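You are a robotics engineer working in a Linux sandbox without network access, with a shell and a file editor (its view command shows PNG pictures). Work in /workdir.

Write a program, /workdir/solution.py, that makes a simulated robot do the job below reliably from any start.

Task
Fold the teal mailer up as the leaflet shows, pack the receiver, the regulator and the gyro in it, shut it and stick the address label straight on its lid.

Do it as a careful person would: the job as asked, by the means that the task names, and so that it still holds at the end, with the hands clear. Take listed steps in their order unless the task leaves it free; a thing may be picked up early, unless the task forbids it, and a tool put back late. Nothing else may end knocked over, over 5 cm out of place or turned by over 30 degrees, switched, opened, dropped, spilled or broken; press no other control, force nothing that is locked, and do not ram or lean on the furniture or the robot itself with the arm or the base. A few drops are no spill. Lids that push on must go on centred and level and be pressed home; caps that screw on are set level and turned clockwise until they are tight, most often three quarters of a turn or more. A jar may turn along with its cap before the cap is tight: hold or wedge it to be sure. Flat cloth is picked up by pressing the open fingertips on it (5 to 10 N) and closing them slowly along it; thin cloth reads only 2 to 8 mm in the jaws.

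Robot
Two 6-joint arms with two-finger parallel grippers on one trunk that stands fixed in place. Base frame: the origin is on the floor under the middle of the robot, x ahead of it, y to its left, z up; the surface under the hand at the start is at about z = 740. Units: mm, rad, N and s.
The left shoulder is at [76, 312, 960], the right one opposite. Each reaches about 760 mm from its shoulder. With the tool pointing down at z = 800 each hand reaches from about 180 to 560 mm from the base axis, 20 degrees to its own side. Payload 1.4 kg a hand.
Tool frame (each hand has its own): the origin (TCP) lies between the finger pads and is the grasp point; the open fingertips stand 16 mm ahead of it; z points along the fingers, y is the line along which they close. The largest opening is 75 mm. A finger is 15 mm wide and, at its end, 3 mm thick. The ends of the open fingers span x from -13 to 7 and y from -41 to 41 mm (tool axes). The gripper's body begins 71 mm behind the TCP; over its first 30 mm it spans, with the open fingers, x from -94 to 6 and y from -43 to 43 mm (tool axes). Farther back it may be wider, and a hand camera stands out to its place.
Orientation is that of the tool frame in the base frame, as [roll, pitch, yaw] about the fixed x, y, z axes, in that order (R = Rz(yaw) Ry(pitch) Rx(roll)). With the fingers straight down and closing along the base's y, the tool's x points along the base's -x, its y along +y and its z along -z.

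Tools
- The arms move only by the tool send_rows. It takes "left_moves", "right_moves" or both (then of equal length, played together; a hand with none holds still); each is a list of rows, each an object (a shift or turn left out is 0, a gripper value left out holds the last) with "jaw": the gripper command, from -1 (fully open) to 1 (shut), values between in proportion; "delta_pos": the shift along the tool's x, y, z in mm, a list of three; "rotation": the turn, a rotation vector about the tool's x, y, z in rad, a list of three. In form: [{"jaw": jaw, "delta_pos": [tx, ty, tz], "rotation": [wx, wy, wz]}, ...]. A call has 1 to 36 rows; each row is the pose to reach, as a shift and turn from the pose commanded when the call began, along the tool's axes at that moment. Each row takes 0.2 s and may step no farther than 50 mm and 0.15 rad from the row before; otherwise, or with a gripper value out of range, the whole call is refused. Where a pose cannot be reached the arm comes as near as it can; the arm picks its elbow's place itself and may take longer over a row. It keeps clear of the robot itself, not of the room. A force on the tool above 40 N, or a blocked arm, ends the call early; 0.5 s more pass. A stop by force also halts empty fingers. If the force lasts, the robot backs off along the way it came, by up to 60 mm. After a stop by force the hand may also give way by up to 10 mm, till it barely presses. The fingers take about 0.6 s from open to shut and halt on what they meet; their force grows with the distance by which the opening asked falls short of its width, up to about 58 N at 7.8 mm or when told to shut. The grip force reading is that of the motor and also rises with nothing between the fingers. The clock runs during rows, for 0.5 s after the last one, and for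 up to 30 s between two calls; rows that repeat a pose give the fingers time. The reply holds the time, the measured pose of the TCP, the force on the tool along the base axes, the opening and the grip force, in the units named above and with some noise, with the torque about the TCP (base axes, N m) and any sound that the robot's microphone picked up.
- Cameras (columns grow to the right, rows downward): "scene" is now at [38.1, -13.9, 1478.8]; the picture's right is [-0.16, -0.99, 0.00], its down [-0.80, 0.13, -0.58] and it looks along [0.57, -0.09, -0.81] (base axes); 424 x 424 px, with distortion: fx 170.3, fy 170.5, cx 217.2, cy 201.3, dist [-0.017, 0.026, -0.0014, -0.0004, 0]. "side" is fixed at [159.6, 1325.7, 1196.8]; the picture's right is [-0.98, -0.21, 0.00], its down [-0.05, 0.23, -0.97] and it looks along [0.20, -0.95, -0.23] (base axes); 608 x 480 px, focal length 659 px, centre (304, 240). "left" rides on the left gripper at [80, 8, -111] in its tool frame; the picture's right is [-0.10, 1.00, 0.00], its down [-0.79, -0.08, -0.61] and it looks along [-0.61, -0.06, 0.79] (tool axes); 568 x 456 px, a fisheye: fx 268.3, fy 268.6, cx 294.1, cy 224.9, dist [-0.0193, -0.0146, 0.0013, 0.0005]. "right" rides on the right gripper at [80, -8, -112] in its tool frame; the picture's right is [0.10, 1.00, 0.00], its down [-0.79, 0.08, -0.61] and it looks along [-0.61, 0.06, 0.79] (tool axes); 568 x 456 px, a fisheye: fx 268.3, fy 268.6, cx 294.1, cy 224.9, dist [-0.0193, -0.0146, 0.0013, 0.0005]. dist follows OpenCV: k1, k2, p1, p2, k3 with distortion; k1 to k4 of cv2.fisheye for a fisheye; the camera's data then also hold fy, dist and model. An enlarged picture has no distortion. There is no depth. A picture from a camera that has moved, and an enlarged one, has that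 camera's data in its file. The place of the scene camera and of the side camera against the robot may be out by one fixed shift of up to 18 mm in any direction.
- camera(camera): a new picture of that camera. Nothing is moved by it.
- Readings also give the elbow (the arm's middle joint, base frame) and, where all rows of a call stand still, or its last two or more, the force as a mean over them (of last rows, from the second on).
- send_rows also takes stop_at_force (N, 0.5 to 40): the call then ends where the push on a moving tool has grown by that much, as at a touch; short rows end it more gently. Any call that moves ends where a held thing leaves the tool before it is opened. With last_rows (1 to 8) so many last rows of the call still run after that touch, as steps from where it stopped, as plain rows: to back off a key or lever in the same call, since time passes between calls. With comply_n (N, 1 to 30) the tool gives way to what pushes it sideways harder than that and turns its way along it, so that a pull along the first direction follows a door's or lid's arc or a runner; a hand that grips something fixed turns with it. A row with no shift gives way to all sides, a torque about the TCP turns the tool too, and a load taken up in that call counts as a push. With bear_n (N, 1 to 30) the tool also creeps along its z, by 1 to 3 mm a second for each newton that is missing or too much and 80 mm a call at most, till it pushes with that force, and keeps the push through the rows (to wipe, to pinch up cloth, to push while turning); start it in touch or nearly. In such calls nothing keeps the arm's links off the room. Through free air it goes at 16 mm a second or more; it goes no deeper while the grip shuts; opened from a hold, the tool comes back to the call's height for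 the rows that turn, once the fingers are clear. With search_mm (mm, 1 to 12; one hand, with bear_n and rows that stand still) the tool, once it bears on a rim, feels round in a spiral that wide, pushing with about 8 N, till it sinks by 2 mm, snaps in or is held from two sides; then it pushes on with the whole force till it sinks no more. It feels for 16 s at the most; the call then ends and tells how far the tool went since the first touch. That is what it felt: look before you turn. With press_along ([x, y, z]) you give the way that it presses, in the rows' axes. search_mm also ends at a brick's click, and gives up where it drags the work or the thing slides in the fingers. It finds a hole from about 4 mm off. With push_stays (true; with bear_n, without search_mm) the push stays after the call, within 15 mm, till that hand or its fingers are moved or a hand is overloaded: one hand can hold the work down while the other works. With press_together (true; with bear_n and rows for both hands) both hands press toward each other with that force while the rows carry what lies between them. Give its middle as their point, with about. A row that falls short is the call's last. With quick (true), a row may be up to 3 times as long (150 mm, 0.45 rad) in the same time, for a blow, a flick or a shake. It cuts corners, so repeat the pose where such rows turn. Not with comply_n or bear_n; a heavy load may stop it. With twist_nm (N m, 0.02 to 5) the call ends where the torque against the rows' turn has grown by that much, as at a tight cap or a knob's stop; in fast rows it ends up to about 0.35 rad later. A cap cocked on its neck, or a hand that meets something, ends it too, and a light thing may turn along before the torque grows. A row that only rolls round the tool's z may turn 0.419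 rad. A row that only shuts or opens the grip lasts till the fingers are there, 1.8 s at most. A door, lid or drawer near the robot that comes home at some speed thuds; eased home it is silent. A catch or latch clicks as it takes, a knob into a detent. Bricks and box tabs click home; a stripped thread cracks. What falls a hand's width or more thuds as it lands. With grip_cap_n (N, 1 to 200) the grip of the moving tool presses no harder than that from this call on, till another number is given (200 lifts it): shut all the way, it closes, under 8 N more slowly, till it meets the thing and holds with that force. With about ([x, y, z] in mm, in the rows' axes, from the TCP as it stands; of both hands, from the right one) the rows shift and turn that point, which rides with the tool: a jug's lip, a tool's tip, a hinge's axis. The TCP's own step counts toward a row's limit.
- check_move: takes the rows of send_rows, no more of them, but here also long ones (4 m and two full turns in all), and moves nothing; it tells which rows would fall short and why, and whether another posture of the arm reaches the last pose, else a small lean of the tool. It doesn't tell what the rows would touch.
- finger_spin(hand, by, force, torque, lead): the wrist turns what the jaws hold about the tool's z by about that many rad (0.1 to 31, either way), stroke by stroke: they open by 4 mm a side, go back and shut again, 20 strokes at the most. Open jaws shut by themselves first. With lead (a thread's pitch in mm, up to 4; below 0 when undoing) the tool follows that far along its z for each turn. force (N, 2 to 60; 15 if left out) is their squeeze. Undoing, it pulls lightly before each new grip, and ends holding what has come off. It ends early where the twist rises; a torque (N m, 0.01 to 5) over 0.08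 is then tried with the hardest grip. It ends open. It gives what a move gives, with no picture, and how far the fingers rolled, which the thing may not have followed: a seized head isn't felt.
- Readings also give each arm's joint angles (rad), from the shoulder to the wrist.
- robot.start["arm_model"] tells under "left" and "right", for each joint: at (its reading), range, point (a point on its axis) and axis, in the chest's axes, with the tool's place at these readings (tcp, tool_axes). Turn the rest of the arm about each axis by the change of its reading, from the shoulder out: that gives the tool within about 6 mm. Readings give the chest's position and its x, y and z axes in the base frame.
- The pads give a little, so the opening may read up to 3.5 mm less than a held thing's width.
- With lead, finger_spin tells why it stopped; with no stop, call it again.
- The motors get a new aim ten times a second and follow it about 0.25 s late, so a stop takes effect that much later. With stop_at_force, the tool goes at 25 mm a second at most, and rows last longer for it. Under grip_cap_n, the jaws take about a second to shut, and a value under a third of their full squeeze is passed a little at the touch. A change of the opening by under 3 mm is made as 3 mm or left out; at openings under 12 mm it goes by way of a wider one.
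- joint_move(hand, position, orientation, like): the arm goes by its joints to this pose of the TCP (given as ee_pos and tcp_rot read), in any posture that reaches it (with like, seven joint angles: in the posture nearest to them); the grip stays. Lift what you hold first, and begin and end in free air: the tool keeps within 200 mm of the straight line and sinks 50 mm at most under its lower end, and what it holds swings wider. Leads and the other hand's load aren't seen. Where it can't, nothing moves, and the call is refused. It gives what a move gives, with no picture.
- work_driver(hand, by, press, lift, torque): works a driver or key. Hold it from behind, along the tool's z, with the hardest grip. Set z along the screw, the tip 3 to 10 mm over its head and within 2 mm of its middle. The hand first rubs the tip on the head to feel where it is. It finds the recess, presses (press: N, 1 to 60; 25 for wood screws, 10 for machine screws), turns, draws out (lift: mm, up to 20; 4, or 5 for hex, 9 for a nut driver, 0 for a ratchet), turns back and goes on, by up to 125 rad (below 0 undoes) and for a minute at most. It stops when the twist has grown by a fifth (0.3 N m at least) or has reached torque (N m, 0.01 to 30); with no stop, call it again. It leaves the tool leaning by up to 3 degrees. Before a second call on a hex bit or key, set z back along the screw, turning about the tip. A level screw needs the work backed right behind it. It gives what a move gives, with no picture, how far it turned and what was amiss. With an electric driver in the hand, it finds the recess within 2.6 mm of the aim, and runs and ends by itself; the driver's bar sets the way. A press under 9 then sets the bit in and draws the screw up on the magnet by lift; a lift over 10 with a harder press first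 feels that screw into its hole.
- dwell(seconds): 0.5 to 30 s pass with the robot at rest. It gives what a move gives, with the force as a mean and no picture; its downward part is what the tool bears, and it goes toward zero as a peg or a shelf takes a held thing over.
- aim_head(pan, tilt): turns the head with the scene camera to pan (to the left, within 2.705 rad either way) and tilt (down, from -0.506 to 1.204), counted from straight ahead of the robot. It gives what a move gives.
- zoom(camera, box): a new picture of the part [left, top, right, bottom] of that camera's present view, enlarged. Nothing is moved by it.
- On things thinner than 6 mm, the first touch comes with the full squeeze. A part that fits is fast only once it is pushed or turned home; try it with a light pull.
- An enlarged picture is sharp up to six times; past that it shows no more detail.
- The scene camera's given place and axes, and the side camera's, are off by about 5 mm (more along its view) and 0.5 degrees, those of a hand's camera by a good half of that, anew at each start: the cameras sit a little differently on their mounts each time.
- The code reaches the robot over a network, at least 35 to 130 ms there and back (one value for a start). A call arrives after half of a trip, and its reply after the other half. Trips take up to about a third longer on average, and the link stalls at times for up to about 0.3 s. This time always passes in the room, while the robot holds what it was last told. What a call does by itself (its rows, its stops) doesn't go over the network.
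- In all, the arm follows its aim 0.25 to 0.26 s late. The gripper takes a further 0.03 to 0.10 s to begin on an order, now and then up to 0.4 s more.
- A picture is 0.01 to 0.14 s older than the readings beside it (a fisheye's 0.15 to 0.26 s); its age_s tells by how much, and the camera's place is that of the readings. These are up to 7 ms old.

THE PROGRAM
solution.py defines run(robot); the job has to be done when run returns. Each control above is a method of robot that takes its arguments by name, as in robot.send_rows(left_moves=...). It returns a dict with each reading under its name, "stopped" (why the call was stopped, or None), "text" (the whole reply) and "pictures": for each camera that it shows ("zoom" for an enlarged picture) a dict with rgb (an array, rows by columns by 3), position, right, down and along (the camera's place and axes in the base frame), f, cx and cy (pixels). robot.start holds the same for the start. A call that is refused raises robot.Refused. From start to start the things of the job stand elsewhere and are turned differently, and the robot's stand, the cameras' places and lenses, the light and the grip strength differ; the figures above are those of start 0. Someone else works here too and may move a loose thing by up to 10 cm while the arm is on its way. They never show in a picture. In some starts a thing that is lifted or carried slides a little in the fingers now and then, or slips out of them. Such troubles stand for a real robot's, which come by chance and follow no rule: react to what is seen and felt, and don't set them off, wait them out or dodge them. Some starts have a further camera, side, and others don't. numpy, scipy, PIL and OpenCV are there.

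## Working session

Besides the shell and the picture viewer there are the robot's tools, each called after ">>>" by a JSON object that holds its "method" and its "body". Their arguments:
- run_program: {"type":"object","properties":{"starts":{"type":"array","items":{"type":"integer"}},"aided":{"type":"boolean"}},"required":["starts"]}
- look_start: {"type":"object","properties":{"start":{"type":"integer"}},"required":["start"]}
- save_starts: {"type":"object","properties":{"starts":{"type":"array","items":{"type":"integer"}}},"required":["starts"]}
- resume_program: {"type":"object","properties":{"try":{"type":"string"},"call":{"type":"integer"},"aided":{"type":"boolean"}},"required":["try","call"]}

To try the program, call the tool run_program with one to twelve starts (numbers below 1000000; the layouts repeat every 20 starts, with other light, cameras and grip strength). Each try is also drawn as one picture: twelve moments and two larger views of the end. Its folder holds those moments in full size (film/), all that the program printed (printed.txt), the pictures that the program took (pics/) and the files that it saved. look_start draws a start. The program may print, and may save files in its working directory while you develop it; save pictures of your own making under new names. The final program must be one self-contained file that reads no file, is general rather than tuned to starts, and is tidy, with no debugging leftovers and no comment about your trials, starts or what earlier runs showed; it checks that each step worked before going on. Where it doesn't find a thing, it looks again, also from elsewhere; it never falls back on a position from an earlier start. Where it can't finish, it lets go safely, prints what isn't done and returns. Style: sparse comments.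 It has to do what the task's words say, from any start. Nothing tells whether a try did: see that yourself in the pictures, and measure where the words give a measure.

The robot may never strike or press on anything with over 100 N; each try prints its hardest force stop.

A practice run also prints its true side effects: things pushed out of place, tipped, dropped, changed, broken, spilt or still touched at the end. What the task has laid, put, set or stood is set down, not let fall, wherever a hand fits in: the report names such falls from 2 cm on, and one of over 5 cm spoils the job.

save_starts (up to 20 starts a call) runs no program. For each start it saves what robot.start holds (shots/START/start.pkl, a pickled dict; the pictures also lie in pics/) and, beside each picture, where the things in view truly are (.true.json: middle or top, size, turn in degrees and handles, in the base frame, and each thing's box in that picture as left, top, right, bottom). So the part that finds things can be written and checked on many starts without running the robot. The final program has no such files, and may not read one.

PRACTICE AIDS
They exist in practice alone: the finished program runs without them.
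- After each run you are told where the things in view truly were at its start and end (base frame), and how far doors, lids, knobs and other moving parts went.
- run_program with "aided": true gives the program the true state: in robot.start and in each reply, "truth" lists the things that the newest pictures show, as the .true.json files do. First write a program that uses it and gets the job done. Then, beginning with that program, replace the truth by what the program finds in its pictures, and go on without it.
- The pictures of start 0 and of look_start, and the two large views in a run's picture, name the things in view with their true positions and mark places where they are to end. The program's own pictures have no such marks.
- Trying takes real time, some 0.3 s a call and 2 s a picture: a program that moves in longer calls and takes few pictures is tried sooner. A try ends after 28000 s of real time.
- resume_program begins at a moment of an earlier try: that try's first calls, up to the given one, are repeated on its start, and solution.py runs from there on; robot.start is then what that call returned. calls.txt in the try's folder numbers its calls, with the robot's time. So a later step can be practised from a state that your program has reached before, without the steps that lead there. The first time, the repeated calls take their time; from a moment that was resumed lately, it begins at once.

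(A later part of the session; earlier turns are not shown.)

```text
truly, at the start (base frame, mm): teal mailer middle [411.0, -11.0, 741.0], turned -71.0 degrees; receiver middle [618.0, 360.0, 752.0], turned -156.0 degrees; teal mailer inside top [415.0, -10.0, 743.0], turned -71.0 degrees; regulator middle [584.0, 427.0, 753.0], turned -149.0 degrees; gyro middle [652.0, 294.0, 752.0], turned -147.0 degrees; address label middle [442.0, -373.0, 815.0], turned -59.0 degrees; sunscreen middle [365.0, 585.0, 781.0], turned -100.0 degrees; label feeder middle [483.0, -348.0, 777.0], turned -59.0 degrees; stopwatch middle [364.0, 666.0, 748.0], turned -75.0 degrees; teal mailer right front ear middle [365.0, -147.0, 741.0], turned to -0.0 degrees (shut 90.0, open 0.0); teal mailer right inner wall middle [473.0, -195.0, 741.0], turned to 0.0 degrees (shut 90.0, open 0.0); field tray middle [495.0, 630.0, 755.0], turned 0.0 degrees; teal mailer right wall top middle [462.0, -163.0, 741.0], turned to 0.0 degrees (shut 90.0, open 0.0); teal mailer right outer wall middle [451.0, -129.0, 741.0], turned to -0.0 degrees (shut 90.0, open 0.0); teal mailer left inner wall middle [349.0, 173.0, 741.0], turned to 0.0 degrees (shut 90.0, open 0.0); teal mailer front wall middle [328.0, -39.0, 741.0], turned to 0.0 degrees (shut 90.0, open 0.0)
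truly, at the end (base frame, mm): teal mailer middle [359.0, -3.0, 741.0], turned -89.0 degrees; receiver middle [345.0, 1.0, 751.0], turned -179.0 degrees; teal mailer inside top [363.0, -3.0, 743.0], turned -89.0 degrees; regulator middle [351.0, 49.0, 752.0], turned -179.0 degrees; gyro middle [333.0, -43.0, 751.0], turned 166.0 degrees; address label middle [356.0, -6.0, 804.0], turned -89.0 degrees; sunscreen middle [365.0, 585.0, 781.0], turned -100.0 degrees; label feeder middle [483.0, -349.0, 777.0], turned -59.0 degrees; teal mailer right wall top middle [361.0, -93.0, 804.0], turned to 92.7 degrees (shut 90.0, open 0.0); teal mailer right front ear middle [329.0, -94.0, 772.0], turned to 89.5 degrees (shut 90.0, open 0.0); teal mailer left wall top middle [358.0, 87.0, 804.0], turned to 93.0 degrees (shut 90.0, open 0.0); teal mailer right outer wall middle [361.0, -96.0, 773.0], turned to 89.6 degrees (shut 90.0, open 0.0); teal mailer left front ear middle [326.0, 86.0, 772.0], turned to 90.0 degrees (shut 90.0, open 0.0); teal mailer right inner wall middle [361.0, -89.0, 773.0], turned to 86.7 degrees (shut 90.0, open 0.0); teal mailer left outer wall middle [358.0, 91.0, 773.0], turned to 89.6 degrees (shut 90.0, open 0.0); teal mailer right lid wing middle [362.0, -82.0, 779.0], turned to 97.8 degrees (shut 90.0, open 0.0)
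truly, parts that move: teal mailer right front ear turns from 90 (shut) to 0 (open) degrees: -0 at the start, -4 to 170.7 on the way, 89.5 at the end; teal mailer right inner wall turns from 90 (shut) to 0 (open) degrees: 0 at the start, 0 to 108.8 on the way, 86.7 at the end; teal mailer right wall top turns from 90 (shut) to 0 (open) degrees: 0 at the start, 0 to 98 on the way, 92.7 at the end; teal mailer right outer wall turns from 90 (shut) to 0 (open) degrees: -0 at the start, -0 to 90.7 on the way, 89.6 at the end; teal mailer left inner wall turns from 90 (shut) to 0 (open) degrees: 0 at the start, 0 to 108.5 on the way, 86.3 at the end; teal mailer front wall turns from 90 (shut) to 0 (open) degrees: 0 at the start, 0 to 136.7 on the way, 89.4 at the end; teal mailer left wall top turns from 90 (shut) to 0 (open) degrees: 0 at the start, -0.4 to 97.9 on the way, 93 at the end; teal mailer left outer wall turns from 90 (shut) to 0 (open) degrees: -0 at the start, -0.3 to 90.7 on the way, 89.6 at the end
The mailer is folded, packed, shut and labelled.

start 253: the program ran to its end; ended at 811 s after 390 calls; force stops 0; side effects: none; picture: runs/124_start253/film.png
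truly, at the start (base frame, mm): teal mailer middle [349.0, -32.0, 741.0], turned -84.0 degrees; receiver middle [393.0, 412.0, 752.0], turned 109.0 degrees; teal mailer inside top [353.0, -32.0, 743.0], turned -84.0 degrees; regulator middle [462.0, 440.0, 753.0], turned 116.0 degrees; gyro middle [323.0, 383.0, 752.0], turned 118.0 degrees; address label middle [341.0, -354.0, 815.0], turned -115.0 degrees; spares tray middle [393.0, 412.0, 746.0], turned 112.0 degrees; teal mailer front wall middle [262.0, -41.0, 741.0], turned to 0.0 degrees (shut 90.0, open 0.0); teal mailer left inner wall middle [330.0, 161.0, 741.0], turned to 0.0 degrees (shut 90.0, open 0.0); teal mailer right front ear middle [274.0, -155.0, 741.0], turned to -0.0 degrees (shut 90.0, open 0.0); teal mailer left wall top middle [334.0, 127.0, 741.0], turned to 0.0 degrees (shut 90.0, open 0.0); teal mailer right outer wall middle [362.0, -157.0, 741.0], turned to -0.0 degrees (shut 90.0, open 0.0); teal mailer left front ear middle [252.0, 73.0, 741.0], turned to -0.0 degrees (shut 90.0, open 0.0); teal mailer right wall top middle [365.0, -192.0, 741.0], turned to 0.0 degrees (shut 90.0, open 0.0); teal mailer left outer wall middle [337.0, 92.0, 741.0], turned to -0.0 degrees (shut 90.0, open 0.0); teal mailer back wall middle [437.0, -24.0, 741.0], turned to -0.0 degrees (shut 90.0, open 0.0)
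truly, at the end (base frame, mm): teal mailer middle [377.0, -4.0, 741.0], turned -91.0 degrees; receiver middle [372.0, 0.0, 751.0], turned 0.0 degrees; teal mailer inside top [381.0, -4.0, 743.0], turned -91.0 degrees; regulator middle [370.0, 46.0, 752.0], turned 180.0 degrees; gyro middle [369.0, -51.0, 751.0], turned 177.0 degrees; address label middle [373.0, -5.0, 804.0], turned -91.0 degrees; label feeder middle [385.0, -375.0, 777.0], turned -115.0 degrees; spares tray middle [398.0, 414.0, 746.0], turned 112.0 degrees; sunscreen middle [265.0, 635.0, 781.0], turned -100.0 degrees; teal mailer right wall top middle [376.0, -94.0, 804.0], turned to 92.7 degrees (shut 90.0, open 0.0); teal mailer left wall top middle [378.0, 86.0, 804.0], turned to 92.9 degrees (shut 90.0, open 0.0); teal mailer right outer wall middle [376.0, -97.0, 773.0], turned to 89.6 degrees (shut 90.0, open 0.0); teal mailer left front ear middle [346.0, 87.0, 772.0], turned to 90.0 degrees (shut 90.0, open 0.0); teal mailer right inner wall middle [376.0, -90.0, 773.0], turned to 86.6 degrees (shut 90.0, open 0.0); teal mailer right lid wing middle [377.0, -83.0, 779.0], turned to 97.9 degrees (shut 90.0, open 0.0); field tray middle [395.0, 680.0, 755.0], turned 0.0 degrees
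truly, parts that move: teal mailer front wall turns from 90 (shut) to 0 (open) degrees: 0 at the start, 0 to 136.2 on the way, 89.4 at the end; teal mailer left inner wall turns from 90 (shut) to 0 (open) degrees: 0 at the start, 0 to 109.9 on the way, 86.4 at the end; teal mailer right front ear turns from 90 (shut) to 0 (open) degrees: -0 at the start, -3.2 to 169.1 on the way, 89.5 at the end; teal mailer left wall top turns from 90 (shut) to 0 (open) degrees: 0 at the start, -0.3 to 94.9 on the way, 92.9 at the end; teal mailer right outer wall turns from 90 (shut) to 0 (open) degrees: -0 at the start, -0 to 90.6 on the way, 89.6 at the end; teal mailer left front ear turns from 90 (shut) to 0 (open) degrees: -0 at the start, -3.2 to 170.7 on the way, 90 at the end; teal mailer right wall top turns from 90 (shut) to 0 (open) degrees: 0 at the start, 0 to 98.1 on the way, 92.7 at the end; teal mailer left outer wall turns from 90 (shut) to 0 (open) degrees: -0 at the start, -0.1 to 90.7 on the way, 89.6 at the end
The mailer is folded, packed, shut and labelled.

start 254: the program ran to its end; ended at 810 s after 372 calls; force stops 0; side effects: none; picture: runs/124_start254/film.png
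truly, at the start (base frame, mm): teal mailer middle [374.0, -110.0, 741.0], turned -62.0 degrees; receiver middle [519.0, 252.0, 752.0], turned -121.0 degrees; teal mailer inside top [377.0, -108.0, 743.0], turned -62.0 degrees; regulator middle [453.0, 287.0, 753.0], turned -114.0 degrees; gyro middle [586.0, 217.0, 752.0], turned -112.0 degrees; address label middle [410.0, -433.0, 815.0], turned -81.0 degrees; sunscreen middle [315.0, 535.0, 781.0], turned -100.0 degrees; teal mailer left front ear middle [243.0, -50.0, 741.0], turned to -0.0 degrees (shut 90.0, open 0.0); teal mailer front wall middle [296.0, -152.0, 741.0], turned to 0.0 degrees (shut 90.0, open 0.0); stopwatch middle [314.0, 616.0, 748.0], turned -75.0 degrees; teal mailer left outer wall middle [314.0, 0.0, 741.0], turned to -0.0 degrees (shut 90.0, open 0.0); teal mailer left wall top middle [298.0, 31.0, 741.0], turned to 0.0 degrees (shut 90.0, open 0.0); teal mailer left inner wall middle [281.0, 61.0, 741.0], turned to 0.0 degrees (shut 90.0, open 0.0); field tray middle [445.0, 580.0, 755.0], turned 0.0 degrees; teal mailer left back ear middle [395.0, 32.0, 741.0], turned to 0.0 degrees (shut 90.0, open 0.0); teal mailer right front ear middle [352.0, -252.0, 741.0], turned to -0.0 degrees (shut 90.0, open 0.0)
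truly, at the end (base frame, mm): teal mailer middle [383.0, -10.0, 741.0], turned -87.0 degrees; receiver middle [374.0, -11.0, 751.0], turned -178.0 degrees; teal mailer inside top [387.0, -9.0, 743.0], turned -87.0 degrees; regulator middle [376.0, 38.0, 752.0], turned -179.0 degrees; gyro middle [376.0, -59.0, 751.0], turned -178.0 degrees; address label middle [381.0, -12.0, 804.0], turned -87.0 degrees; sunscreen middle [315.0, 535.0, 781.0], turned -100.0 degrees; label feeder middle [457.0, -425.0, 777.0], turned -80.0 degrees; stopwatch middle [314.0, 616.0, 748.0], turned -75.0 degrees; field tray middle [445.0, 580.0, 755.0], turned 0.0 degrees; teal mailer right wall top middle [388.0, -100.0, 804.0], turned to 92.6 degrees (shut 90.0, open 0.0); teal mailer right front ear middle [356.0, -102.0, 772.0], turned to 89.5 degrees (shut 90.0, open 0.0); teal mailer left wall top middle [377.0, 80.0, 804.0], turned to 92.6 degrees (shut 90.0, open 0.0); teal mailer right outer wall middle [388.0, -103.0, 773.0], turned to 89.6 degrees (shut 90.0, open 0.0); teal mailer left front ear middle [345.0, 78.0, 772.0], turned to 89.7 degrees (shut 90.0, open 0.0); teal mailer right inner wall middle [388.0, -96.0, 773.0], turned to 86.8 degrees (shut 90.0, open 0.0)
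truly, parts that move: teal mailer left front ear turns from 90 (shut) to 0 (open) degrees: -0 at the start, -3.9 to 165.5 on the way, 89.7 at the end; teal mailer front wall turns from 90 (shut) to 0 (open) degrees: 0 at the start, 0 to 136.6 on the way, 89.3 at the end; teal mailer left outer wall turns from 90 (shut) to 0 (open) degrees: -0 at the start, -0.1 to 90.6 on the way, 89.6 at the end; teal mailer left wall top turns from 90 (shut) to 0 (open) degrees: 0 at the start, -0.3 to 97.9 on the way, 92.6 at the end; teal mailer left inner wall turns from 90 (shut) to 0 (open) degrees: 0 at the start, 0 to 111.1 on the way, 86.7 at the end; teal mailer left back ear turns from 90 (shut) to 0 (open) degrees: 0 at the start, -12.4 to 155.8 on the way, 89.5 at the end; teal mailer right front ear turns from 90 (shut) to 0 (open) degrees: -0 at the start, -3.9 to 170.4 on the way, 89.5 at the end; teal mailer right inner wall turns from 90 (shut) to 0 (open) degrees: 0 at the start, 0 to 104.5 on the way, 86.8 at the end
The mailer is folded, packed, shut and labelled.

start 255: the program ran to its end; ended at 805 s after 378 calls; force stops 0; side effects: none; picture: runs/124_start255/film.png
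truly, at the start (base frame, mm): teal mailer middle [257.0, -3.0, 741.0], turned -98.0 degrees; receiver middle [355.0, 417.0, 752.0], turned -84.0 degrees; teal mailer inside top [261.0, -3.0, 743.0], turned -98.0 degrees; regulator middle [281.0, 406.0, 753.0], turned -77.0 degrees; gyro middle [430.0, 428.0, 752.0], turned -75.0 degrees; address label middle [252.0, -333.0, 815.0], turned -98.0 degrees; teal mailer back wall middle [344.0, -14.0, 741.0], turned to -0.0 degrees (shut 90.0, open 0.0); spares tray middle [355.0, 417.0, 746.0], turned -81.0 degrees; teal mailer front wall middle [170.0, 9.0, 741.0], turned to 0.0 degrees (shut 90.0, open 0.0); teal mailer right outer wall middle [240.0, -127.0, 741.0], turned to -0.0 degrees (shut 90.0, open 0.0); teal mailer right back ear middle [327.0, -128.0, 741.0], turned to 0.0 degrees (shut 90.0, open 0.0); teal mailer left outer wall middle [273.0, 121.0, 741.0], turned to -0.0 degrees (shut 90.0, open 0.0); teal mailer left back ear middle [358.0, 100.0, 741.0], turned to 0.0 degrees (shut 90.0, open 0.0); teal mailer right front ear middle [155.0, -105.0, 741.0], turned to -0.0 degrees (shut 90.0, open 0.0); teal mailer right wall top middle [235.0, -161.0, 741.0], turned to 0.0 degrees (shut 90.0, open 0.0); teal mailer lid middle [430.0, -26.0, 741.0], turned to -0.0 degrees (shut 90.0, open 0.0)
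truly, at the end (base frame, mm): teal mailer middle [375.0, 3.0, 741.0], turned -92.0 degrees; receiver middle [367.0, 3.0, 751.0], turned 178.0 degrees; teal mailer inside top [379.0, 3.0, 743.0], turned -92.0 degrees; regulator middle [372.0, 53.0, 752.0], turned 177.0 degrees; gyro middle [365.0, -42.0, 751.0], turned 178.0 degrees; address label middle [373.0, -2.0, 804.0], turned -92.0 degrees; label feeder middle [300.0, -340.0, 777.0], turned -98.0 degrees; spares tray middle [356.0, 418.0, 746.0], turned -82.0 degrees; sunscreen middle [215.0, 635.0, 781.0], turned -100.0 degrees; teal mailer right wall top middle [373.0, -87.0, 804.0], turned to 92.6 degrees (shut 90.0, open 0.0); teal mailer left wall top middle [378.0, 93.0, 804.0], turned to 92.8 degrees (shut 90.0, open 0.0); field tray middle [345.0, 680.0, 755.0], turned 0.0 degrees; teal mailer left front ear middle [346.0, 94.0, 772.0], turned to 89.8 degrees (shut 90.0, open 0.0); teal mailer right front ear middle [341.0, -86.0, 772.0], turned to 89.5 degrees (shut 90.0, open 0.0); teal mailer right outer wall middle [373.0, -90.0, 773.0], turned to 89.6 degrees (shut 90.0, open 0.0); stopwatch middle [214.0, 716.0, 748.0], turned -75.0 degrees
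truly, parts that move: teal mailer back wall turns from 90 (shut) to 0 (open) degrees: -0 at the start, -0 to 147.2 on the way, 91.1 at the end; teal mailer front wall turns from 90 (shut) to 0 (open) degrees: 0 at the start, 0 to 137 on the way, 89.3 at the end; teal mailer right outer wall turns from 90 (shut) to 0 (open) degrees: -0 at the start, -0 to 90.7 on the way, 89.6 at the end; teal mailer right back ear turns from 90 (shut) to 0 (open) degrees: 0 at the start, -25.5 to 172 on the way, 89.5 at the end; teal mailer left outer wall turns from 90 (shut) to 0 (open) degrees: -0 at the start, -0.3 to 90.6 on the way, 89.6 at the end; teal mailer left back ear turns from 90 (shut) to 0 (open) degrees: 0 at the start, -9.9 to 143.1 on the way, 89.5 at the end; teal mailer right front ear turns from 90 (shut) to 0 (open) degrees: -0 at the start, -4.4 to 170.9 on the way, 89.5 at the end; teal mailer right wall top turns from 90 (shut) to 0 (open) degrees: 0 at the start, 0 to 98.2 on the way, 92.6 at the end
The mailer is folded, packed, shut and labelled.

start 257: the program ran to its end; ended at 937 s after 441 calls; force stops 0; side effects: none; picture: runs/124_start257/film.png
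truly, at the start (base frame, mm): teal mailer middle [348.0, -40.0, 741.0], turned -73.0 degrees; receiver middle [559.0, 240.0, 752.0], turned -84.0 degrees; teal mailer inside top [351.0, -39.0, 743.0], turned -73.0 degrees; regulator middle [485.0, 229.0, 753.0], turned -77.0 degrees; gyro middle [633.0, 252.0, 752.0], turned -75.0 degrees; address label middle [351.0, -458.0, 815.0], turned -88.0 degrees; sunscreen middle [315.0, 535.0, 781.0], turned -100.0 degrees; stopwatch middle [314.0, 616.0, 748.0], turned -75.0 degrees; teal mailer right front ear middle [298.0, -175.0, 741.0], turned to -0.0 degrees (shut 90.0, open 0.0); teal mailer front wall middle [264.0, -65.0, 741.0], turned to 0.0 degrees (shut 90.0, open 0.0); teal mailer right outer wall middle [384.0, -160.0, 741.0], turned to -0.0 degrees (shut 90.0, open 0.0); teal mailer right wall top middle [394.0, -193.0, 741.0], turned to 0.0 degrees (shut 90.0, open 0.0); field tray middle [445.0, 580.0, 755.0], turned 0.0 degrees; teal mailer right inner wall middle [404.0, -226.0, 741.0], turned to 0.0 degrees (shut 90.0, open 0.0); teal mailer right back ear middle [464.0, -125.0, 741.0], turned to 0.0 degrees (shut 90.0, open 0.0); teal mailer back wall middle [432.0, -14.0, 741.0], turned to -0.0 degrees (shut 90.0, open 0.0)
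truly, at the end (base frame, mm): teal mailer middle [360.0, -6.0, 741.0], turned -91.0 degrees; receiver middle [356.0, -3.0, 751.0], turned 1.0 degrees; teal mailer inside top [364.0, -6.0, 743.0], turned -91.0 degrees; regulator middle [356.0, 47.0, 752.0], turned 2.0 degrees; gyro middle [356.0, -56.0, 751.0], turned -5.0 degrees; address label middle [359.0, -11.0, 804.0], turned -89.0 degrees; sunscreen middle [315.0, 535.0, 781.0], turned -100.0 degrees; label feeder middle [399.0, -457.0, 777.0], turned -88.0 degrees; stopwatch middle [314.0, 616.0, 748.0], turned -75.0 degrees; field tray middle [445.0, 580.0, 755.0], turned 0.0 degrees; teal mailer right wall top middle [359.0, -96.0, 804.0], turned to 92.1 degrees (shut 90.0, open 0.0); teal mailer right front ear middle [327.0, -96.0, 772.0], turned to 89.5 degrees (shut 90.0, open 0.0); teal mailer left wall top middle [361.0, 84.0, 804.0], turned to 91.9 degrees (shut 90.0, open 0.0); teal mailer right outer wall middle [359.0, -100.0, 773.0], turned to 89.6 degrees (shut 90.0, open 0.0); teal mailer left front ear middle [329.0, 84.0, 772.0], turned to 89.8 degrees (shut 90.0, open 0.0); teal mailer right inner wall middle [359.0, -92.0, 773.0], turned to 87.2 degrees (shut 90.0, open 0.0)
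truly, parts that move: teal mailer right front ear turns from 90 (shut) to 0 (open) degrees: -0 at the start, -4.8 to 170.2 on the way, 89.5 at the end; teal mailer front wall turns from 90 (shut) to 0 (open) degrees: 0 at the start, 0 to 137.2 on the way, 89.4 at the end; teal mailer right outer wall turns from 90 (shut) to 0 (open) degrees: -0 at the start, -0 to 90.6 on the way, 89.6 at the end; teal mailer right wall top turns from 90 (shut) to 0 (open) degrees: 0 at the start, 0 to 98.1 on the way, 92.1 at the end; teal mailer right inner wall turns from 90 (shut) to 0 (open) degrees: 0 at the start, 0 to 108.8 on the way, 87.2 at the end; teal mailer right back ear turns from 90 (shut) to 0 (open) degrees: 0 at the start, -28.6 to 165.3 on the way, 89.5 at the end; teal mailer back wall turns from 90 (shut) to 0 (open) degrees: -0 at the start, -0.1 to 148.6 on the way, 91 at the end; teal mailer left inner wall turns from 90 (shut) to 0 (open) degrees: 0 at the start, 0 to 111 on the way, 87.4 at the end
Trying again: the label is not on the lid.
The mailer is folded, packed, shut and labelled.

start 258: the program ran to its end; ended at 797 s after 384 calls; force stops 0; side effects: none; picture: runs/124_start258/film.png
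truly, at the start (base frame, mm): teal mailer middle [311.0, -14.0, 741.0], turned -72.0 degrees; receiver middle [422.0, 374.0, 752.0], turned -10.0 degrees; teal mailer inside top [315.0, -13.0, 743.0], turned -72.0 degrees; regulator middle [412.0, 300.0, 753.0], turned -3.0 degrees; gyro middle [432.0, 449.0, 752.0], turned -1.0 degrees; address label middle [358.0, -368.0, 815.0], turned -70.0 degrees; teal mailer front wall middle [227.0, -40.0, 741.0], turned to 0.0 degrees (shut 90.0, open 0.0); teal mailer right front ear middle [263.0, -150.0, 741.0], turned to -0.0 degrees (shut 90.0, open 0.0); teal mailer right outer wall middle [349.0, -133.0, 741.0], turned to -0.0 degrees (shut 90.0, open 0.0); teal mailer right wall top middle [359.0, -166.0, 741.0], turned to 0.0 degrees (shut 90.0, open 0.0); teal mailer back wall middle [395.0, 13.0, 741.0], turned to -0.0 degrees (shut 90.0, open 0.0); teal mailer left front ear middle [194.0, 69.0, 741.0], turned to -0.0 degrees (shut 90.0, open 0.0); teal mailer right back ear middle [428.0, -97.0, 741.0], turned to 0.0 degrees (shut 90.0, open 0.0); teal mailer right inner wall middle [370.0, -199.0, 741.0], turned to 0.0 degrees (shut 90.0, open 0.0); teal mailer left inner wall middle [252.0, 171.0, 741.0], turned to 0.0 degrees (shut 90.0, open 0.0); teal mailer left back ear middle [359.0, 122.0, 741.0], turned to 0.0 degrees (shut 90.0, open 0.0)
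truly, at the end (base frame, mm): teal mailer middle [387.0, 3.0, 741.0], turned -86.0 degrees; receiver middle [378.0, 3.0, 751.0], turned 5.0 degrees; teal mailer inside top [391.0, 4.0, 743.0], turned -86.0 degrees; regulator middle [375.0, 53.0, 752.0], turned 5.0 degrees; gyro middle [380.0, -45.0, 751.0], turned 3.0 degrees; address label middle [385.0, 0.0, 804.0], turned -86.0 degrees; label feeder middle [403.0, -352.0, 777.0], turned -69.0 degrees; sunscreen middle [265.0, 585.0, 781.0], turned -100.0 degrees; spares tray middle [424.0, 373.0, 746.0], turned -8.0 degrees; stopwatch middle [264.0, 666.0, 748.0], turned -75.0 degrees; field tray middle [395.0, 630.0, 755.0], turned 0.0 degrees; teal mailer right wall top middle [394.0, -87.0, 804.0], turned to 92.2 degrees (shut 90.0, open 0.0); teal mailer left wall top middle [380.0, 93.0, 804.0], turned to 92.8 degrees (shut 90.0, open 0.0); teal mailer right front ear middle [362.0, -89.0, 772.0], turned to 89.5 degrees (shut 90.0, open 0.0); teal mailer left front ear middle [348.0, 90.0, 772.0], turned to 90.0 degrees (shut 90.0, open 0.0); teal mailer right outer wall middle [394.0, -90.0, 773.0], turned to 89.6 degrees (shut 90.0, open 0.0)
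truly, parts that move: teal mailer front wall turns from 90 (shut) to 0 (open) degrees: 0 at the start, 0 to 136.7 on the way, 89.3 at the end; teal mailer right front ear turns from 90 (shut) to 0 (open) degrees: -0 at the start, -4 to 170.9 on the way, 89.5 at the end; teal mailer right outer wall turns from 90 (shut) to 0 (open) degrees: -0 at the start, -0 to 90.6 on the way, 89.6 at the end; teal mailer right wall top turns from 90 (shut) to 0 (open) degrees: 0 at the start, 0 to 98.2 on the way, 92.2 at the end; teal mailer back wall turns from 90 (shut) to 0 (open) degrees: -0 at the start, -0 to 147.5 on the way, 91.1 at the end; teal mailer left front ear turns from 90 (shut) to 0 (open) degrees: -0 at the start, -4 to 171 on the way, 90 at the end; teal mailer right back ear turns from 90 (shut) to 0 (open) degrees: 0 at the start, -26.4 to 166.5 on the way, 89.5 at the end; teal mailer right inner wall turns from 90 (shut) to 0 (open) degrees: 0 at the start, -0.1 to 109.6 on the way, 87.1 at the end
The mailer is folded, packed, shut and labelled.

start 259: the program ran to its end; ended at 818 s after 381 calls; force stops 0; side effects: none; picture: runs/124_start259/film.png
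truly, at the start (base frame, mm): teal mailer middle [281.0, 49.0, 741.0], turned -76.0 degrees; receiver middle [439.0, 394.0, 752.0], turned 28.0 degrees; teal mailer inside top [285.0, 50.0, 743.0], turned -76.0 degrees; regulator middle [477.0, 329.0, 753.0], turned 35.0 degrees; gyro middle [400.0, 458.0, 752.0], turned 37.0 degrees; address label middle [305.0, -338.0, 815.0], turned -80.0 degrees; teal mailer front wall middle [196.0, 28.0, 741.0], turned to 0.0 degrees (shut 90.0, open 0.0); teal mailer right outer wall middle [311.0, -73.0, 741.0], turned to -0.0 degrees (shut 90.0, open 0.0); teal mailer right front ear middle [224.0, -83.0, 741.0], turned to -0.0 degrees (shut 90.0, open 0.0); teal mailer back wall middle [367.0, 70.0, 741.0], turned to -0.0 degrees (shut 90.0, open 0.0); teal mailer right wall top middle [319.0, -106.0, 741.0], turned to 0.0 degrees (shut 90.0, open 0.0); teal mailer right back ear middle [393.0, -42.0, 741.0], turned to 0.0 degrees (shut 90.0, open 0.0); teal mailer right inner wall middle [327.0, -140.0, 741.0], turned to 0.0 degrees (shut 90.0, open 0.0); teal mailer left outer wall middle [252.0, 170.0, 741.0], turned to -0.0 degrees (shut 90.0, open 0.0); teal mailer left front ear middle [170.0, 140.0, 741.0], turned to -0.0 degrees (shut 90.0, open 0.0); teal mailer left inner wall middle [235.0, 237.0, 741.0], turned to 0.0 degrees (shut 90.0, open 0.0)
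truly, at the end (base frame, mm): teal mailer middle [384.0, 22.0, 741.0], turned -87.0 degrees; receiver middle [378.0, 24.0, 751.0], turned 4.0 degrees; teal mailer inside top [388.0, 22.0, 743.0], turned -87.0 degrees; regulator middle [373.0, 74.0, 752.0], turned 5.0 degrees; gyro middle [377.0, -26.0, 751.0], turned 2.0 degrees; address label middle [382.0, 17.0, 804.0], turned -86.0 degrees; label feeder middle [353.0, -331.0, 777.0], turned -79.0 degrees; spares tray middle [439.0, 395.0, 746.0], turned 31.0 degrees; sunscreen middle [215.0, 635.0, 781.0], turned -100.0 degrees; teal mailer left wall top middle [379.0, 112.0, 804.0], turned to 92.7 degrees (shut 90.0, open 0.0); teal mailer left front ear middle [347.0, 109.0, 772.0], turned to 89.9 degrees (shut 90.0, open 0.0); teal mailer left outer wall middle [379.0, 115.0, 773.0], turned to 89.6 degrees (shut 90.0, open 0.0); teal mailer left inner wall middle [379.0, 108.0, 773.0], turned to 86.7 degrees (shut 90.0, open 0.0); field tray middle [345.0, 680.0, 755.0], turned 0.0 degrees; teal mailer left lid wing middle [381.0, 100.0, 779.0], turned to 98.0 degrees (shut 90.0, open 0.0); teal mailer left back ear middle [410.0, 113.0, 771.0], turned to 89.5 degrees (shut 90.0, open 0.0)
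truly, parts that move: teal mailer front wall turns from 90 (shut) to 0 (open) degrees: 0 at the start, 0 to 136.9 on the way, 89.4 at the end; teal mailer right outer wall turns from 90 (shut) to 0 (open) degrees: -0 at the start, -0 to 90.6 on the way, 89.6 at the end; teal mailer right front ear turns from 90 (shut) to 0 (open) degrees: -0 at the start, -4.4 to 170.4 on the way, 89.5 at the end; teal mailer back wall turns from 90 (shut) to 0 (open) degrees: -0 at the start, -0.1 to 147.6 on the way, 91 at the end; teal mailer right wall top turns from 90 (shut) to 0 (open) degrees: 0 at the start, 0 to 98.6 on the way, 92.2 at the end; teal mailer right back ear turns from 90 (shut) to 0 (open) degrees: 0 at the start, -26.6 to 167.2 on the way, 89.5 at the end; teal mailer right inner wall turns from 90 (shut) to 0 (open) degrees: 0 at the start, 0 to 105.7 on the way, 87.1 at the end; teal mailer left outer wall turns from 90 (shut) to 0 (open) degrees: -0 at the start, -0.3 to 90.7 on the way, 89.6 at the end
The mailer is folded, packed, shut and labelled.

start 260: the program ran to its end; ended at 805 s after 382 calls; force stops 0; side effects: none; picture: runs/124_start260/film.png
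truly, at the start (base frame, mm): teal mailer middle [334.0, -87.0, 741.0], turned -80.0 degrees; receiver middle [533.0, 291.0, 752.0], turned 17.0 degrees; teal mailer inside top [338.0, -87.0, 743.0], turned -80.0 degrees; regulator middle [559.0, 221.0, 753.0], turned 24.0 degrees; gyro middle [507.0, 362.0, 752.0], turned 26.0 degrees; address label middle [354.0, -434.0, 815.0], turned -109.0 degrees; sunscreen middle [315.0, 535.0, 781.0], turned -100.0 degrees; stopwatch middle [314.0, 616.0, 748.0], turned -75.0 degrees; teal mailer front wall middle [248.0, -103.0, 741.0], turned to -0.0 degrees (shut 90.0, open 0.0); teal mailer back wall middle [421.0, -72.0, 741.0], turned to -0.0 degrees (shut 90.0, open 0.0); teal mailer right outer wall middle [357.0, -210.0, 741.0], turned to -0.0 degrees (shut 90.0, open 0.0); teal mailer right front ear middle [270.0, -216.0, 741.0], turned to -0.0 degrees (shut 90.0, open 0.0); field tray middle [445.0, 580.0, 755.0], turned 0.0 degrees; teal mailer left outer wall middle [312.0, 36.0, 741.0], turned to -0.0 degrees (shut 90.0, open 0.0); teal mailer left front ear middle [228.0, 10.0, 741.0], turned to -0.0 degrees (shut 90.0, open 0.0); teal mailer right wall top middle [363.0, -245.0, 741.0], turned to 0.0 degrees (shut 90.0, open 0.0)
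truly, at the end (base frame, mm): teal mailer middle [360.0, -6.0, 741.0], turned -89.0 degrees; receiver middle [350.0, -1.0, 751.0], turned 0.0 degrees; teal mailer inside top [364.0, -6.0, 743.0], turned -89.0 degrees; regulator middle [354.0, 44.0, 752.0], turned 1.0 degrees; gyro middle [351.0, -54.0, 751.0], turned 1.0 degrees; address label middle [363.0, -5.0, 804.0], turned -89.0 degrees; sunscreen middle [315.0, 535.0, 781.0], turned -100.0 degrees; label feeder middle [399.0, -450.0, 777.0], turned -109.0 degrees; stopwatch middle [314.0, 616.0, 748.0], turned -75.0 degrees; field tray middle [445.0, 580.0, 755.0], turned 0.0 degrees; teal mailer right wall top middle [361.0, -96.0, 804.0], turned to 92.3 degrees (shut 90.0, open 0.0); teal mailer right front ear middle [329.0, -96.0, 772.0], turned to 89.5 degrees (shut 90.0, open 0.0); teal mailer right outer wall middle [361.0, -99.0, 773.0], turned to 89.6 degrees (shut 90.0, open 0.0); teal mailer left wall top middle [359.0, 85.0, 804.0], turned to 92.9 degrees (shut 90.0, open 0.0); teal mailer right inner wall middle [361.0, -92.0, 773.0], turned to 87.1 degrees (shut 90.0, open 0.0); teal mailer left front ear middle [327.0, 84.0, 772.0], turned to 90.0 degrees (shut 90.0, open 0.0)
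truly, parts that move: teal mailer front wall turns from 90 (shut) to 0 (open) degrees: -0 at the start, -0 to 136.6 on the way, 89.4 at the end; teal mailer back wall turns from 90 (shut) to 0 (open) degrees: -0 at the start, -0 to 148.9 on the way, 91 at the end; teal mailer right outer wall turns from 90 (shut) to 0 (open) degrees: -0 at the start, -0 to 90.6 on the way, 89.6 at the end; teal mailer right front ear turns from 90 (shut) to 0 (open) degrees: -0 at the start, -3.9 to 171.3 on the way, 89.5 at the end; teal mailer left outer wall turns from 90 (shut) to 0 (open) degrees: -0 at the start, -0.3 to 90.7 on the way, 89.6 at the end; teal mailer left front ear turns from 90 (shut) to 0 (open) degrees: -0 at the start, -3.9 to 171.7 on the way, 90 at the end; teal mailer right wall top turns from 90 (shut) to 0 (open) degrees: 0 at the start, 0 to 98.1 on the way, 92.3 at the end; teal mailer right inner wall turns from 90 (shut) to 0 (open) degrees: 0 at the start, 0 to 111.2 on the way, 87.1 at the end
The mailer is folded, packed, shut and labelled.

start 271: the program ran to its end; ended at 811 s after 387 calls; force stops 0; side effects: none; picture: runs/124_start271/film.png
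truly, at the start (base frame, mm): teal mailer middle [333.0, 47.0, 741.0], turned -114.0 degrees; receiver middle [554.0, 412.0, 752.0], turned -102.0 degrees; teal mailer inside top [337.0, 45.0, 743.0], turned -114.0 degrees; regulator middle [480.0, 424.0, 753.0], turned -95.0 degrees; gyro middle [628.0, 400.0, 752.0], turned -93.0 degrees; address label middle [359.0, -356.0, 815.0], turned -70.0 degrees; sunscreen middle [265.0, 635.0, 781.0], turned -100.0 degrees; teal mailer right front ear middle [207.0, -22.0, 741.0], turned to -0.0 degrees (shut 90.0, open 0.0); teal mailer right outer wall middle [282.0, -67.0, 741.0], turned to -0.0 degrees (shut 90.0, open 0.0); teal mailer front wall middle [253.0, 83.0, 741.0], turned to 0.0 degrees (shut 90.0, open 0.0); stopwatch middle [264.0, 716.0, 748.0], turned -75.0 degrees; teal mailer right wall top middle [268.0, -99.0, 741.0], turned to 0.0 degrees (shut 90.0, open 0.0); teal mailer right inner wall middle [254.0, -130.0, 741.0], turned to 0.0 degrees (shut 90.0, open 0.0); teal mailer right back ear middle [365.0, -94.0, 741.0], turned to 0.0 degrees (shut 90.0, open 0.0); teal mailer back wall middle [414.0, 11.0, 741.0], turned to -0.0 degrees (shut 90.0, open 0.0); field tray middle [395.0, 680.0, 755.0], turned 0.0 degrees
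truly, at the end (base frame, mm): teal mailer middle [371.0, 16.0, 741.0], turned -91.0 degrees; receiver middle [363.0, 18.0, 751.0], turned 178.0 degrees; teal mailer inside top [375.0, 16.0, 743.0], turned -91.0 degrees; regulator middle [365.0, 65.0, 752.0], turned 178.0 degrees; gyro middle [355.0, -28.0, 751.0], turned 178.0 degrees; address label middle [369.0, 12.0, 804.0], turned -92.0 degrees; label feeder middle [404.0, -342.0, 777.0], turned -68.0 degrees; sunscreen middle [265.0, 635.0, 781.0], turned -100.0 degrees; teal mailer left wall top middle [372.0, 106.0, 804.0], turned to 92.8 degrees (shut 90.0, open 0.0); teal mailer left front ear middle [340.0, 106.0, 772.0], turned to 90.0 degrees (shut 90.0, open 0.0); teal mailer left outer wall middle [372.0, 109.0, 773.0], turned to 89.6 degrees (shut 90.0, open 0.0); teal mailer right wall top middle [369.0, -74.0, 804.0], turned to 92.8 degrees (shut 90.0, open 0.0); stopwatch middle [264.0, 716.0, 748.0], turned -75.0 degrees; teal mailer left inner wall middle [372.0, 102.0, 773.0], turned to 86.5 degrees (shut 90.0, open 0.0); teal mailer left lid wing middle [373.0, 95.0, 779.0], turned to 97.2 degrees (shut 90.0, open 0.0); field tray middle [395.0, 680.0, 755.0], turned 0.0 degrees
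truly, parts that move: teal mailer right front ear turns from 90 (shut) to 0 (open) degrees: -0 at the start, -3.6 to 169.1 on the way, 89.5 at the end; teal mailer right outer wall turns from 90 (shut) to 0 (open) degrees: -0 at the start, -0 to 90.6 on the way, 89.6 at the end; teal mailer front wall turns from 90 (shut) to 0 (open) degrees: 0 at the start, 0 to 136.4 on the way, 89.3 at the end; teal mailer right wall top turns from 90 (shut) to 0 (open) degrees: 0 at the start, 0 to 98.1 on the way, 92.8 at the end; teal mailer right inner wall turns from 90 (shut) to 0 (open) degrees: 0 at the start, 0 to 101 on the way, 86.6 at the end; teal mailer right back ear turns from 90 (shut) to 0 (open) degrees: 0 at the start, -29.3 to 172 on the way, 89.5 at the end; teal mailer back wall turns from 90 (shut) to 0 (open) degrees: -0 at the start, -0 to 148.8 on the way, 91 at the end; teal mailer left front ear turns from 90 (shut) to 0 (open) degrees: -0 at the start, -3.6 to 171.3 on the way, 90 at the end
The mailer is folded, packed, shut and labelled.
```

```bash
cd /workdir; ls runs/124_start252 runs/124_start252/film; cat runs/124_start252/printed.txt | head -50; ls runs/124_start252/pics | wc -l; cmp solution.py dev/final_124.py; sed -n 480,600p dev/steps.py
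```

```text
runs/124_start252:
calls.txt
film
film.png
pics
printed.txt
solution.py

runs/124_start252/film:
00_0s.png
01_33s.png
02_70s.png
03_117s.png
04_173s.png
05_246s.png
06_310s.png
07_431s.png
08_593s.png
09_732s.png
10_860s.png
11_972s.png
The mailer is folded, packed, shut and labelled.
174
        self.let_go(s)
        self.locate()
        self.st(1, 'located')  #D

    def spot(self, cam, colour, shape, centre, reach, turns=range(0, 180, 10), rise=1):
        """Looks for a solid of one colour around a place. Gives where it stands and how it is turned, or None."""
        place = lambda x: (centre + shift + x[:3], rz(spin + x[3]))
        for pale in (None, colour):
            shift, spin, score = search(sort_colours(cam, pale), colour, [shape + centre], centre, reach, turns, 2)
            x, _, agree, share = fit(cam, colour, lambda x: [place(x)[0] + shape @ place(x)[1].T],
                                     (4 + rise, 4 + rise, rise, 0.15), 6 + rise / 2)
            print('  spot', colour, place(x)[0], np.degrees(spin + x[3]).round(1), round(score, 2), agree, round(share, 2))  #D
            if share > 0.6 and agree > (15 if score > 0.5 else 60):
                return place(x)

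    def seek(self, colour, shape, z, near, **extra):
        """Looks around a likely place first, then all over the table, then with the hands' cameras."""
        side = np.sign(near[1] - 1)
        for x, y, reach in ((*near[:2], 130), (450, 300 * side, 260), (450, 0, 260), (450, -300 * side, 260)):
            found = self.spot(self.scene_view(V(x, y, z), reach + 50), colour, shape, V(x, y, z), reach, **extra)
            if found:
                return found
        for y in (330, 150):
            self.pair(V(400, 0, TABLE), (y, -20, 200), lean(-0.2, 0.4, -90))
            self.wait(0.5)
            for h, s in SIGN.items():
                found = self.spot(self.hand_view(h), colour, shape, V(420, -s * (y - 30), z), 220, **extra)
                if found:
                    return found

    def pick(self, name, p, P, blind):
        """Takes a part across its width, the fingers leaning as they have to in the box. Gives the side and the lean."""
        colour, size, _ = PARTS[name]
        s = -1 if p[1] > self.O[1] - 60 else 1
        h = self.hands(s)[0]

        def toll(flip, pitch, roll):
            R = P @ rz(np.radians(flip)) @ rx(np.radians(roll)) @ ry(-np.radians(pitch)) @ ori(-UP, (-1, 0, 0))
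            ease = min(self.arm[h].ease(p + UP * z, R) for z in (0, 60))
            return (abs(pitch - 31) / 7) ** 1.5 + (abs(roll) / 6) ** 1.5 + max(21 - ease, 0) ** 2 / 6, pitch, R.tolist()
        for _ in range(4):
            _, pitch, R = min(toll(*o) for o in product((0, 180), range(-11, 46, 7), range(-18, 19, 6)))
            self.move({h: [(self.aim(h)[0] * V(1, 1, 0) + UP * (TABLE + 110),)]})
            self.travel({h: (p + UP * 70, V(*R), jaw_for(size[1] + 26))})
            self.move({h: [(p + UP * 36,)]})
            self.settle(h)
            self.wait(0.5)
            found = self.spot(self.hand_view(h), colour, block(*size), p, 120, rise=7) or (blind and (p - 4 * UP, P))
            if not found:
                return None
            (p, P), before = found, (p, P)
            spin = (turn_of(P @ before[1].T)[2] + np.pi / 2) % np.pi - np.pi / 2
            if np.linalg.norm(p - before[0]) < 20 and abs(spin) < 0.2:
                break
        self.move({h: [(p + UP * 24, rz(spin) @ V(*R)), (p + UP * 4,)]}, speed=40)
        self.move({h: [at(jaw=SHUT)] + [at()] * 4}, grip_cap_n=15 if pitch > 15 else 8)
        self.st(s, ('grip', pitch))  #D
        if abs(self.width(h) - size[1]) < 5 and self.move({h: [(p + UP * 45,)]}, speed=100):
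            self.carrier = h
            return s, pitch
        self.move({h: [at(jaw=jaw_for(size[1] + 26)), at(), at(), (p + UP * 110,)]}, grip_cap_n=200)

    def put(self, name, s, pitch):
        _, size, x = PARTS[name]
        x, y = s * x, -1 if pitch > 15 else -6
        R, h = lean(x / 370, 0.6 if pitch > 15 else 0.5, -90), self.hands(s)[0]
        holds = lambda: self.width(h) > size[1] - 6
        if self.fly(s, at((270, -15, 60), R)) and self.go(s, [at((165, -20, 60)), at((150, -15, 100))]) and holds():
            self.locate()
            self.settle(h)
            if self.go(s, [at((x, -12, 100)), at((x, y, 60)), at((x, y, 26))], speed=100) and holds():
                self.go(s, [at((x, y, 7)), at(F=-3 * UP)], speed=18)
        self.st(s, 'down')  #D
        self.carrier = None
        self.go(s, [at(F=FREE), at(jaw=jaw_for(size[1] + 7)), at(), at()], grip_cap_n=200)
        tip = self.tip(s)
        self.go(s, [at(tip + UP * 23), at(V(tip[0], tip[1] - 11, max(tip[2] + 23, 100)))], speed=70)
        self.go(s, at(*ASIDE))

    def packed(self, p):
        return (np.abs(self.M.T @ (p - self.O)) < (72, 42, 20)).all()

    def pack(self, name, near):
        colour, size, x = PARTS[name]
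        found = near
        for attempt in range(5):
            held = found and self.pick(name, *found, attempt > 1)
            if held:
                self.put(name, *held)
                place = self.O + self.M @ V(x, 0, CARD)
                found = self.spot(self.scene_view(place, 140), colour, block(*size), place, 60)
                if found and self.packed(found[0]):
                    return
            self.park()
            found = self.seek(colour, block(*size), TABLE + 4, (found or near or [self.O])[0])
            need(found, f'the {name} is not in sight')
            if self.packed(found[0]):
                return
        raise Stuck(f'the {name} is not in the mailer')

    def pack_all(self):
        self.park()
        places = {name: self.seek(colour, block(*size), TABLE + 4, V(450, 300, 0)) for name, (colour, size, _) in PARTS.items()}
        for name, place in places.items():
            if not (place and self.packed(place[0])):
                self.pack(name, place)
        self.locate()

    def twist_wing(self, s):
        """Pinches a wing and twists it forward."""
        def grip(w, out=0, jaw=None):
            Q, c = fold({'back': BACK, 'wing+': w})['wing+']
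            R = Q @ rz(np.radians(38)) @ ori((-1, 0, 0), (0, -1, 0))
            return at(Q @ V(114, 178, CARD / 2) + c - out * R[:, 2], R, jaw)
        self.go(s, [at((200, 20, 170), lean(-1.2, 0.2, -15)), grip(0, 60, OPEN)])
        self.go(s, [grip(0), at(jaw=SHUT), at(), at()], speed=90, grip_cap_n=20)
        self.st(s, 'pinch')  #D
        need(self.pinches(s), 'the wing was missed')
        self.go(s, [grip(w) for w in np.linspace(0, 113, 8)[1:]])
        self.wait(2)
        self.st(s, 'over')  #D
```

```bash
cd /workdir; cut -c1-170 runs/124_start252/calls.txt | awk 'NR>=1' | sed -n 1,8p; echo ...; wc -l runs/124_start252/calls.txt runs/124_start248/calls.txt; ls runs/124_start252/pics | tr '\n' ' '
```

```text
1 1.2 s aim_head
2 3.2 s send_rows
3 3.3 s camera
4 3.7 s zoom
5 6.6 s send_rows
6 7.7 s dwell
7 7.8 s camera
8 8.0 s camera
...
  465 runs/124_start252/calls.txt
  378 runs/124_start248/calls.txt
  843 total
000_left.json 000_left.png 000_right.json 000_right.png 000_scene.json 000_scene.png 000_side.json 000_side.png 003_scene.json 003_scene.png 004_zoom.json 004_zoom.png 007_right.json 007_right.png 008_left.json 008_left.png 012_right.json 012_right.png 013_left.json 013_left.png 017_right.json 017_right.png 018_left.json 018_left.png 022_right.json 022_right.png 023_left.json 023_left.png 027_right.json 027_right.png 028_left.json 028_left.png 032_right.json 032_right.png 033_left.json 033_left.png 036_right.json 036_right.png 037_left.json 037_left.png 041_right.json 041_right.png 042_left.json 042_left.png 045_zoom.json 045_zoom.png 049_zoom.json 049_zoom.png 052_zoom.json 052_zoom.png 058_zoom.json 058_zoom.png 061_zoom.json 061_zoom.png 083_zoom.json 083_zoom.png 100_zoom.json 100_zoom.png 111_zoom.json 111_zoom.png 126_zoom.json 126_zoom.png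 131_zoom.json 131_zoom.png 137_zoom.json 137_zoom.png 192_zoom.json 192_zoom.png 197_zoom.json 197_zoom.png 202_zoom.json 202_zoom.png 248_zoom.json 248_zoom.png 252_zoom.json 252_zoom.png 253_zoom.json 253_zoom.png 254_zoom.json 254_zoom.png 255_zoom.json 255_zoom.png 256_zoom.json 256_zoom.png 257_zoom.json 257_zoom.png 262_left.json 262_left.png 268_left.json 268_left.png 273_zoom.json 273_zoom.png 278_left.json 278_left.png 284_zoom.json 284_zoom.png 289_left.json 289_left.png 295_zoom.json 295_zoom.png 300_left.json 300_left.png 306_zoom.json 306_zoom.png 313_zoom.json 313_zoom.png 318_left.json 318_left.png 323_left.json 323_left.png 331_zoom.json 331_zoom.png 334_zoom.json 334_zoom.png 339_left.json 339_left.png 345_zoom.json 345_zoom.png 350_left.json 350_left.png 357_zoom.json 357_zoom.png 363_zoom.json 363_zoom.png 368_left.json 368_left.png 373_left.json 373_left.png 375_zoom.json 375_zoom.png 381_left.json 381_left.png 387_zoom.json 387_zoom.png 393_zoom.json 393_zoom.png 394_zoom.json 394_zoom.png 399_zoom.json 399_zoom.png 404_zoom.json 404_zoom.png 419_zoom.json 419_zoom.png 423_zoom.json 423_zoom.png 450_zoom.json 450_zoom.png 455_right.json 455_right.png 457_zoom.json 457_zoom.png 475_right.json 475_right.png 476_zoom.json 476_zoom.png 480_zoom.json 480_zoom.png 481_zoom.json 481_zoom.png 482_zoom.json 482_zoom.png 487_left.json 487_left.png 497_zoom.json 497_zoom.png 499_zoom.json 499_zoom.png 503_zoom.json 503_zoom.png 518_zoom.json 518_zoom.png 519_zoom.json 519_zoom.png 
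```

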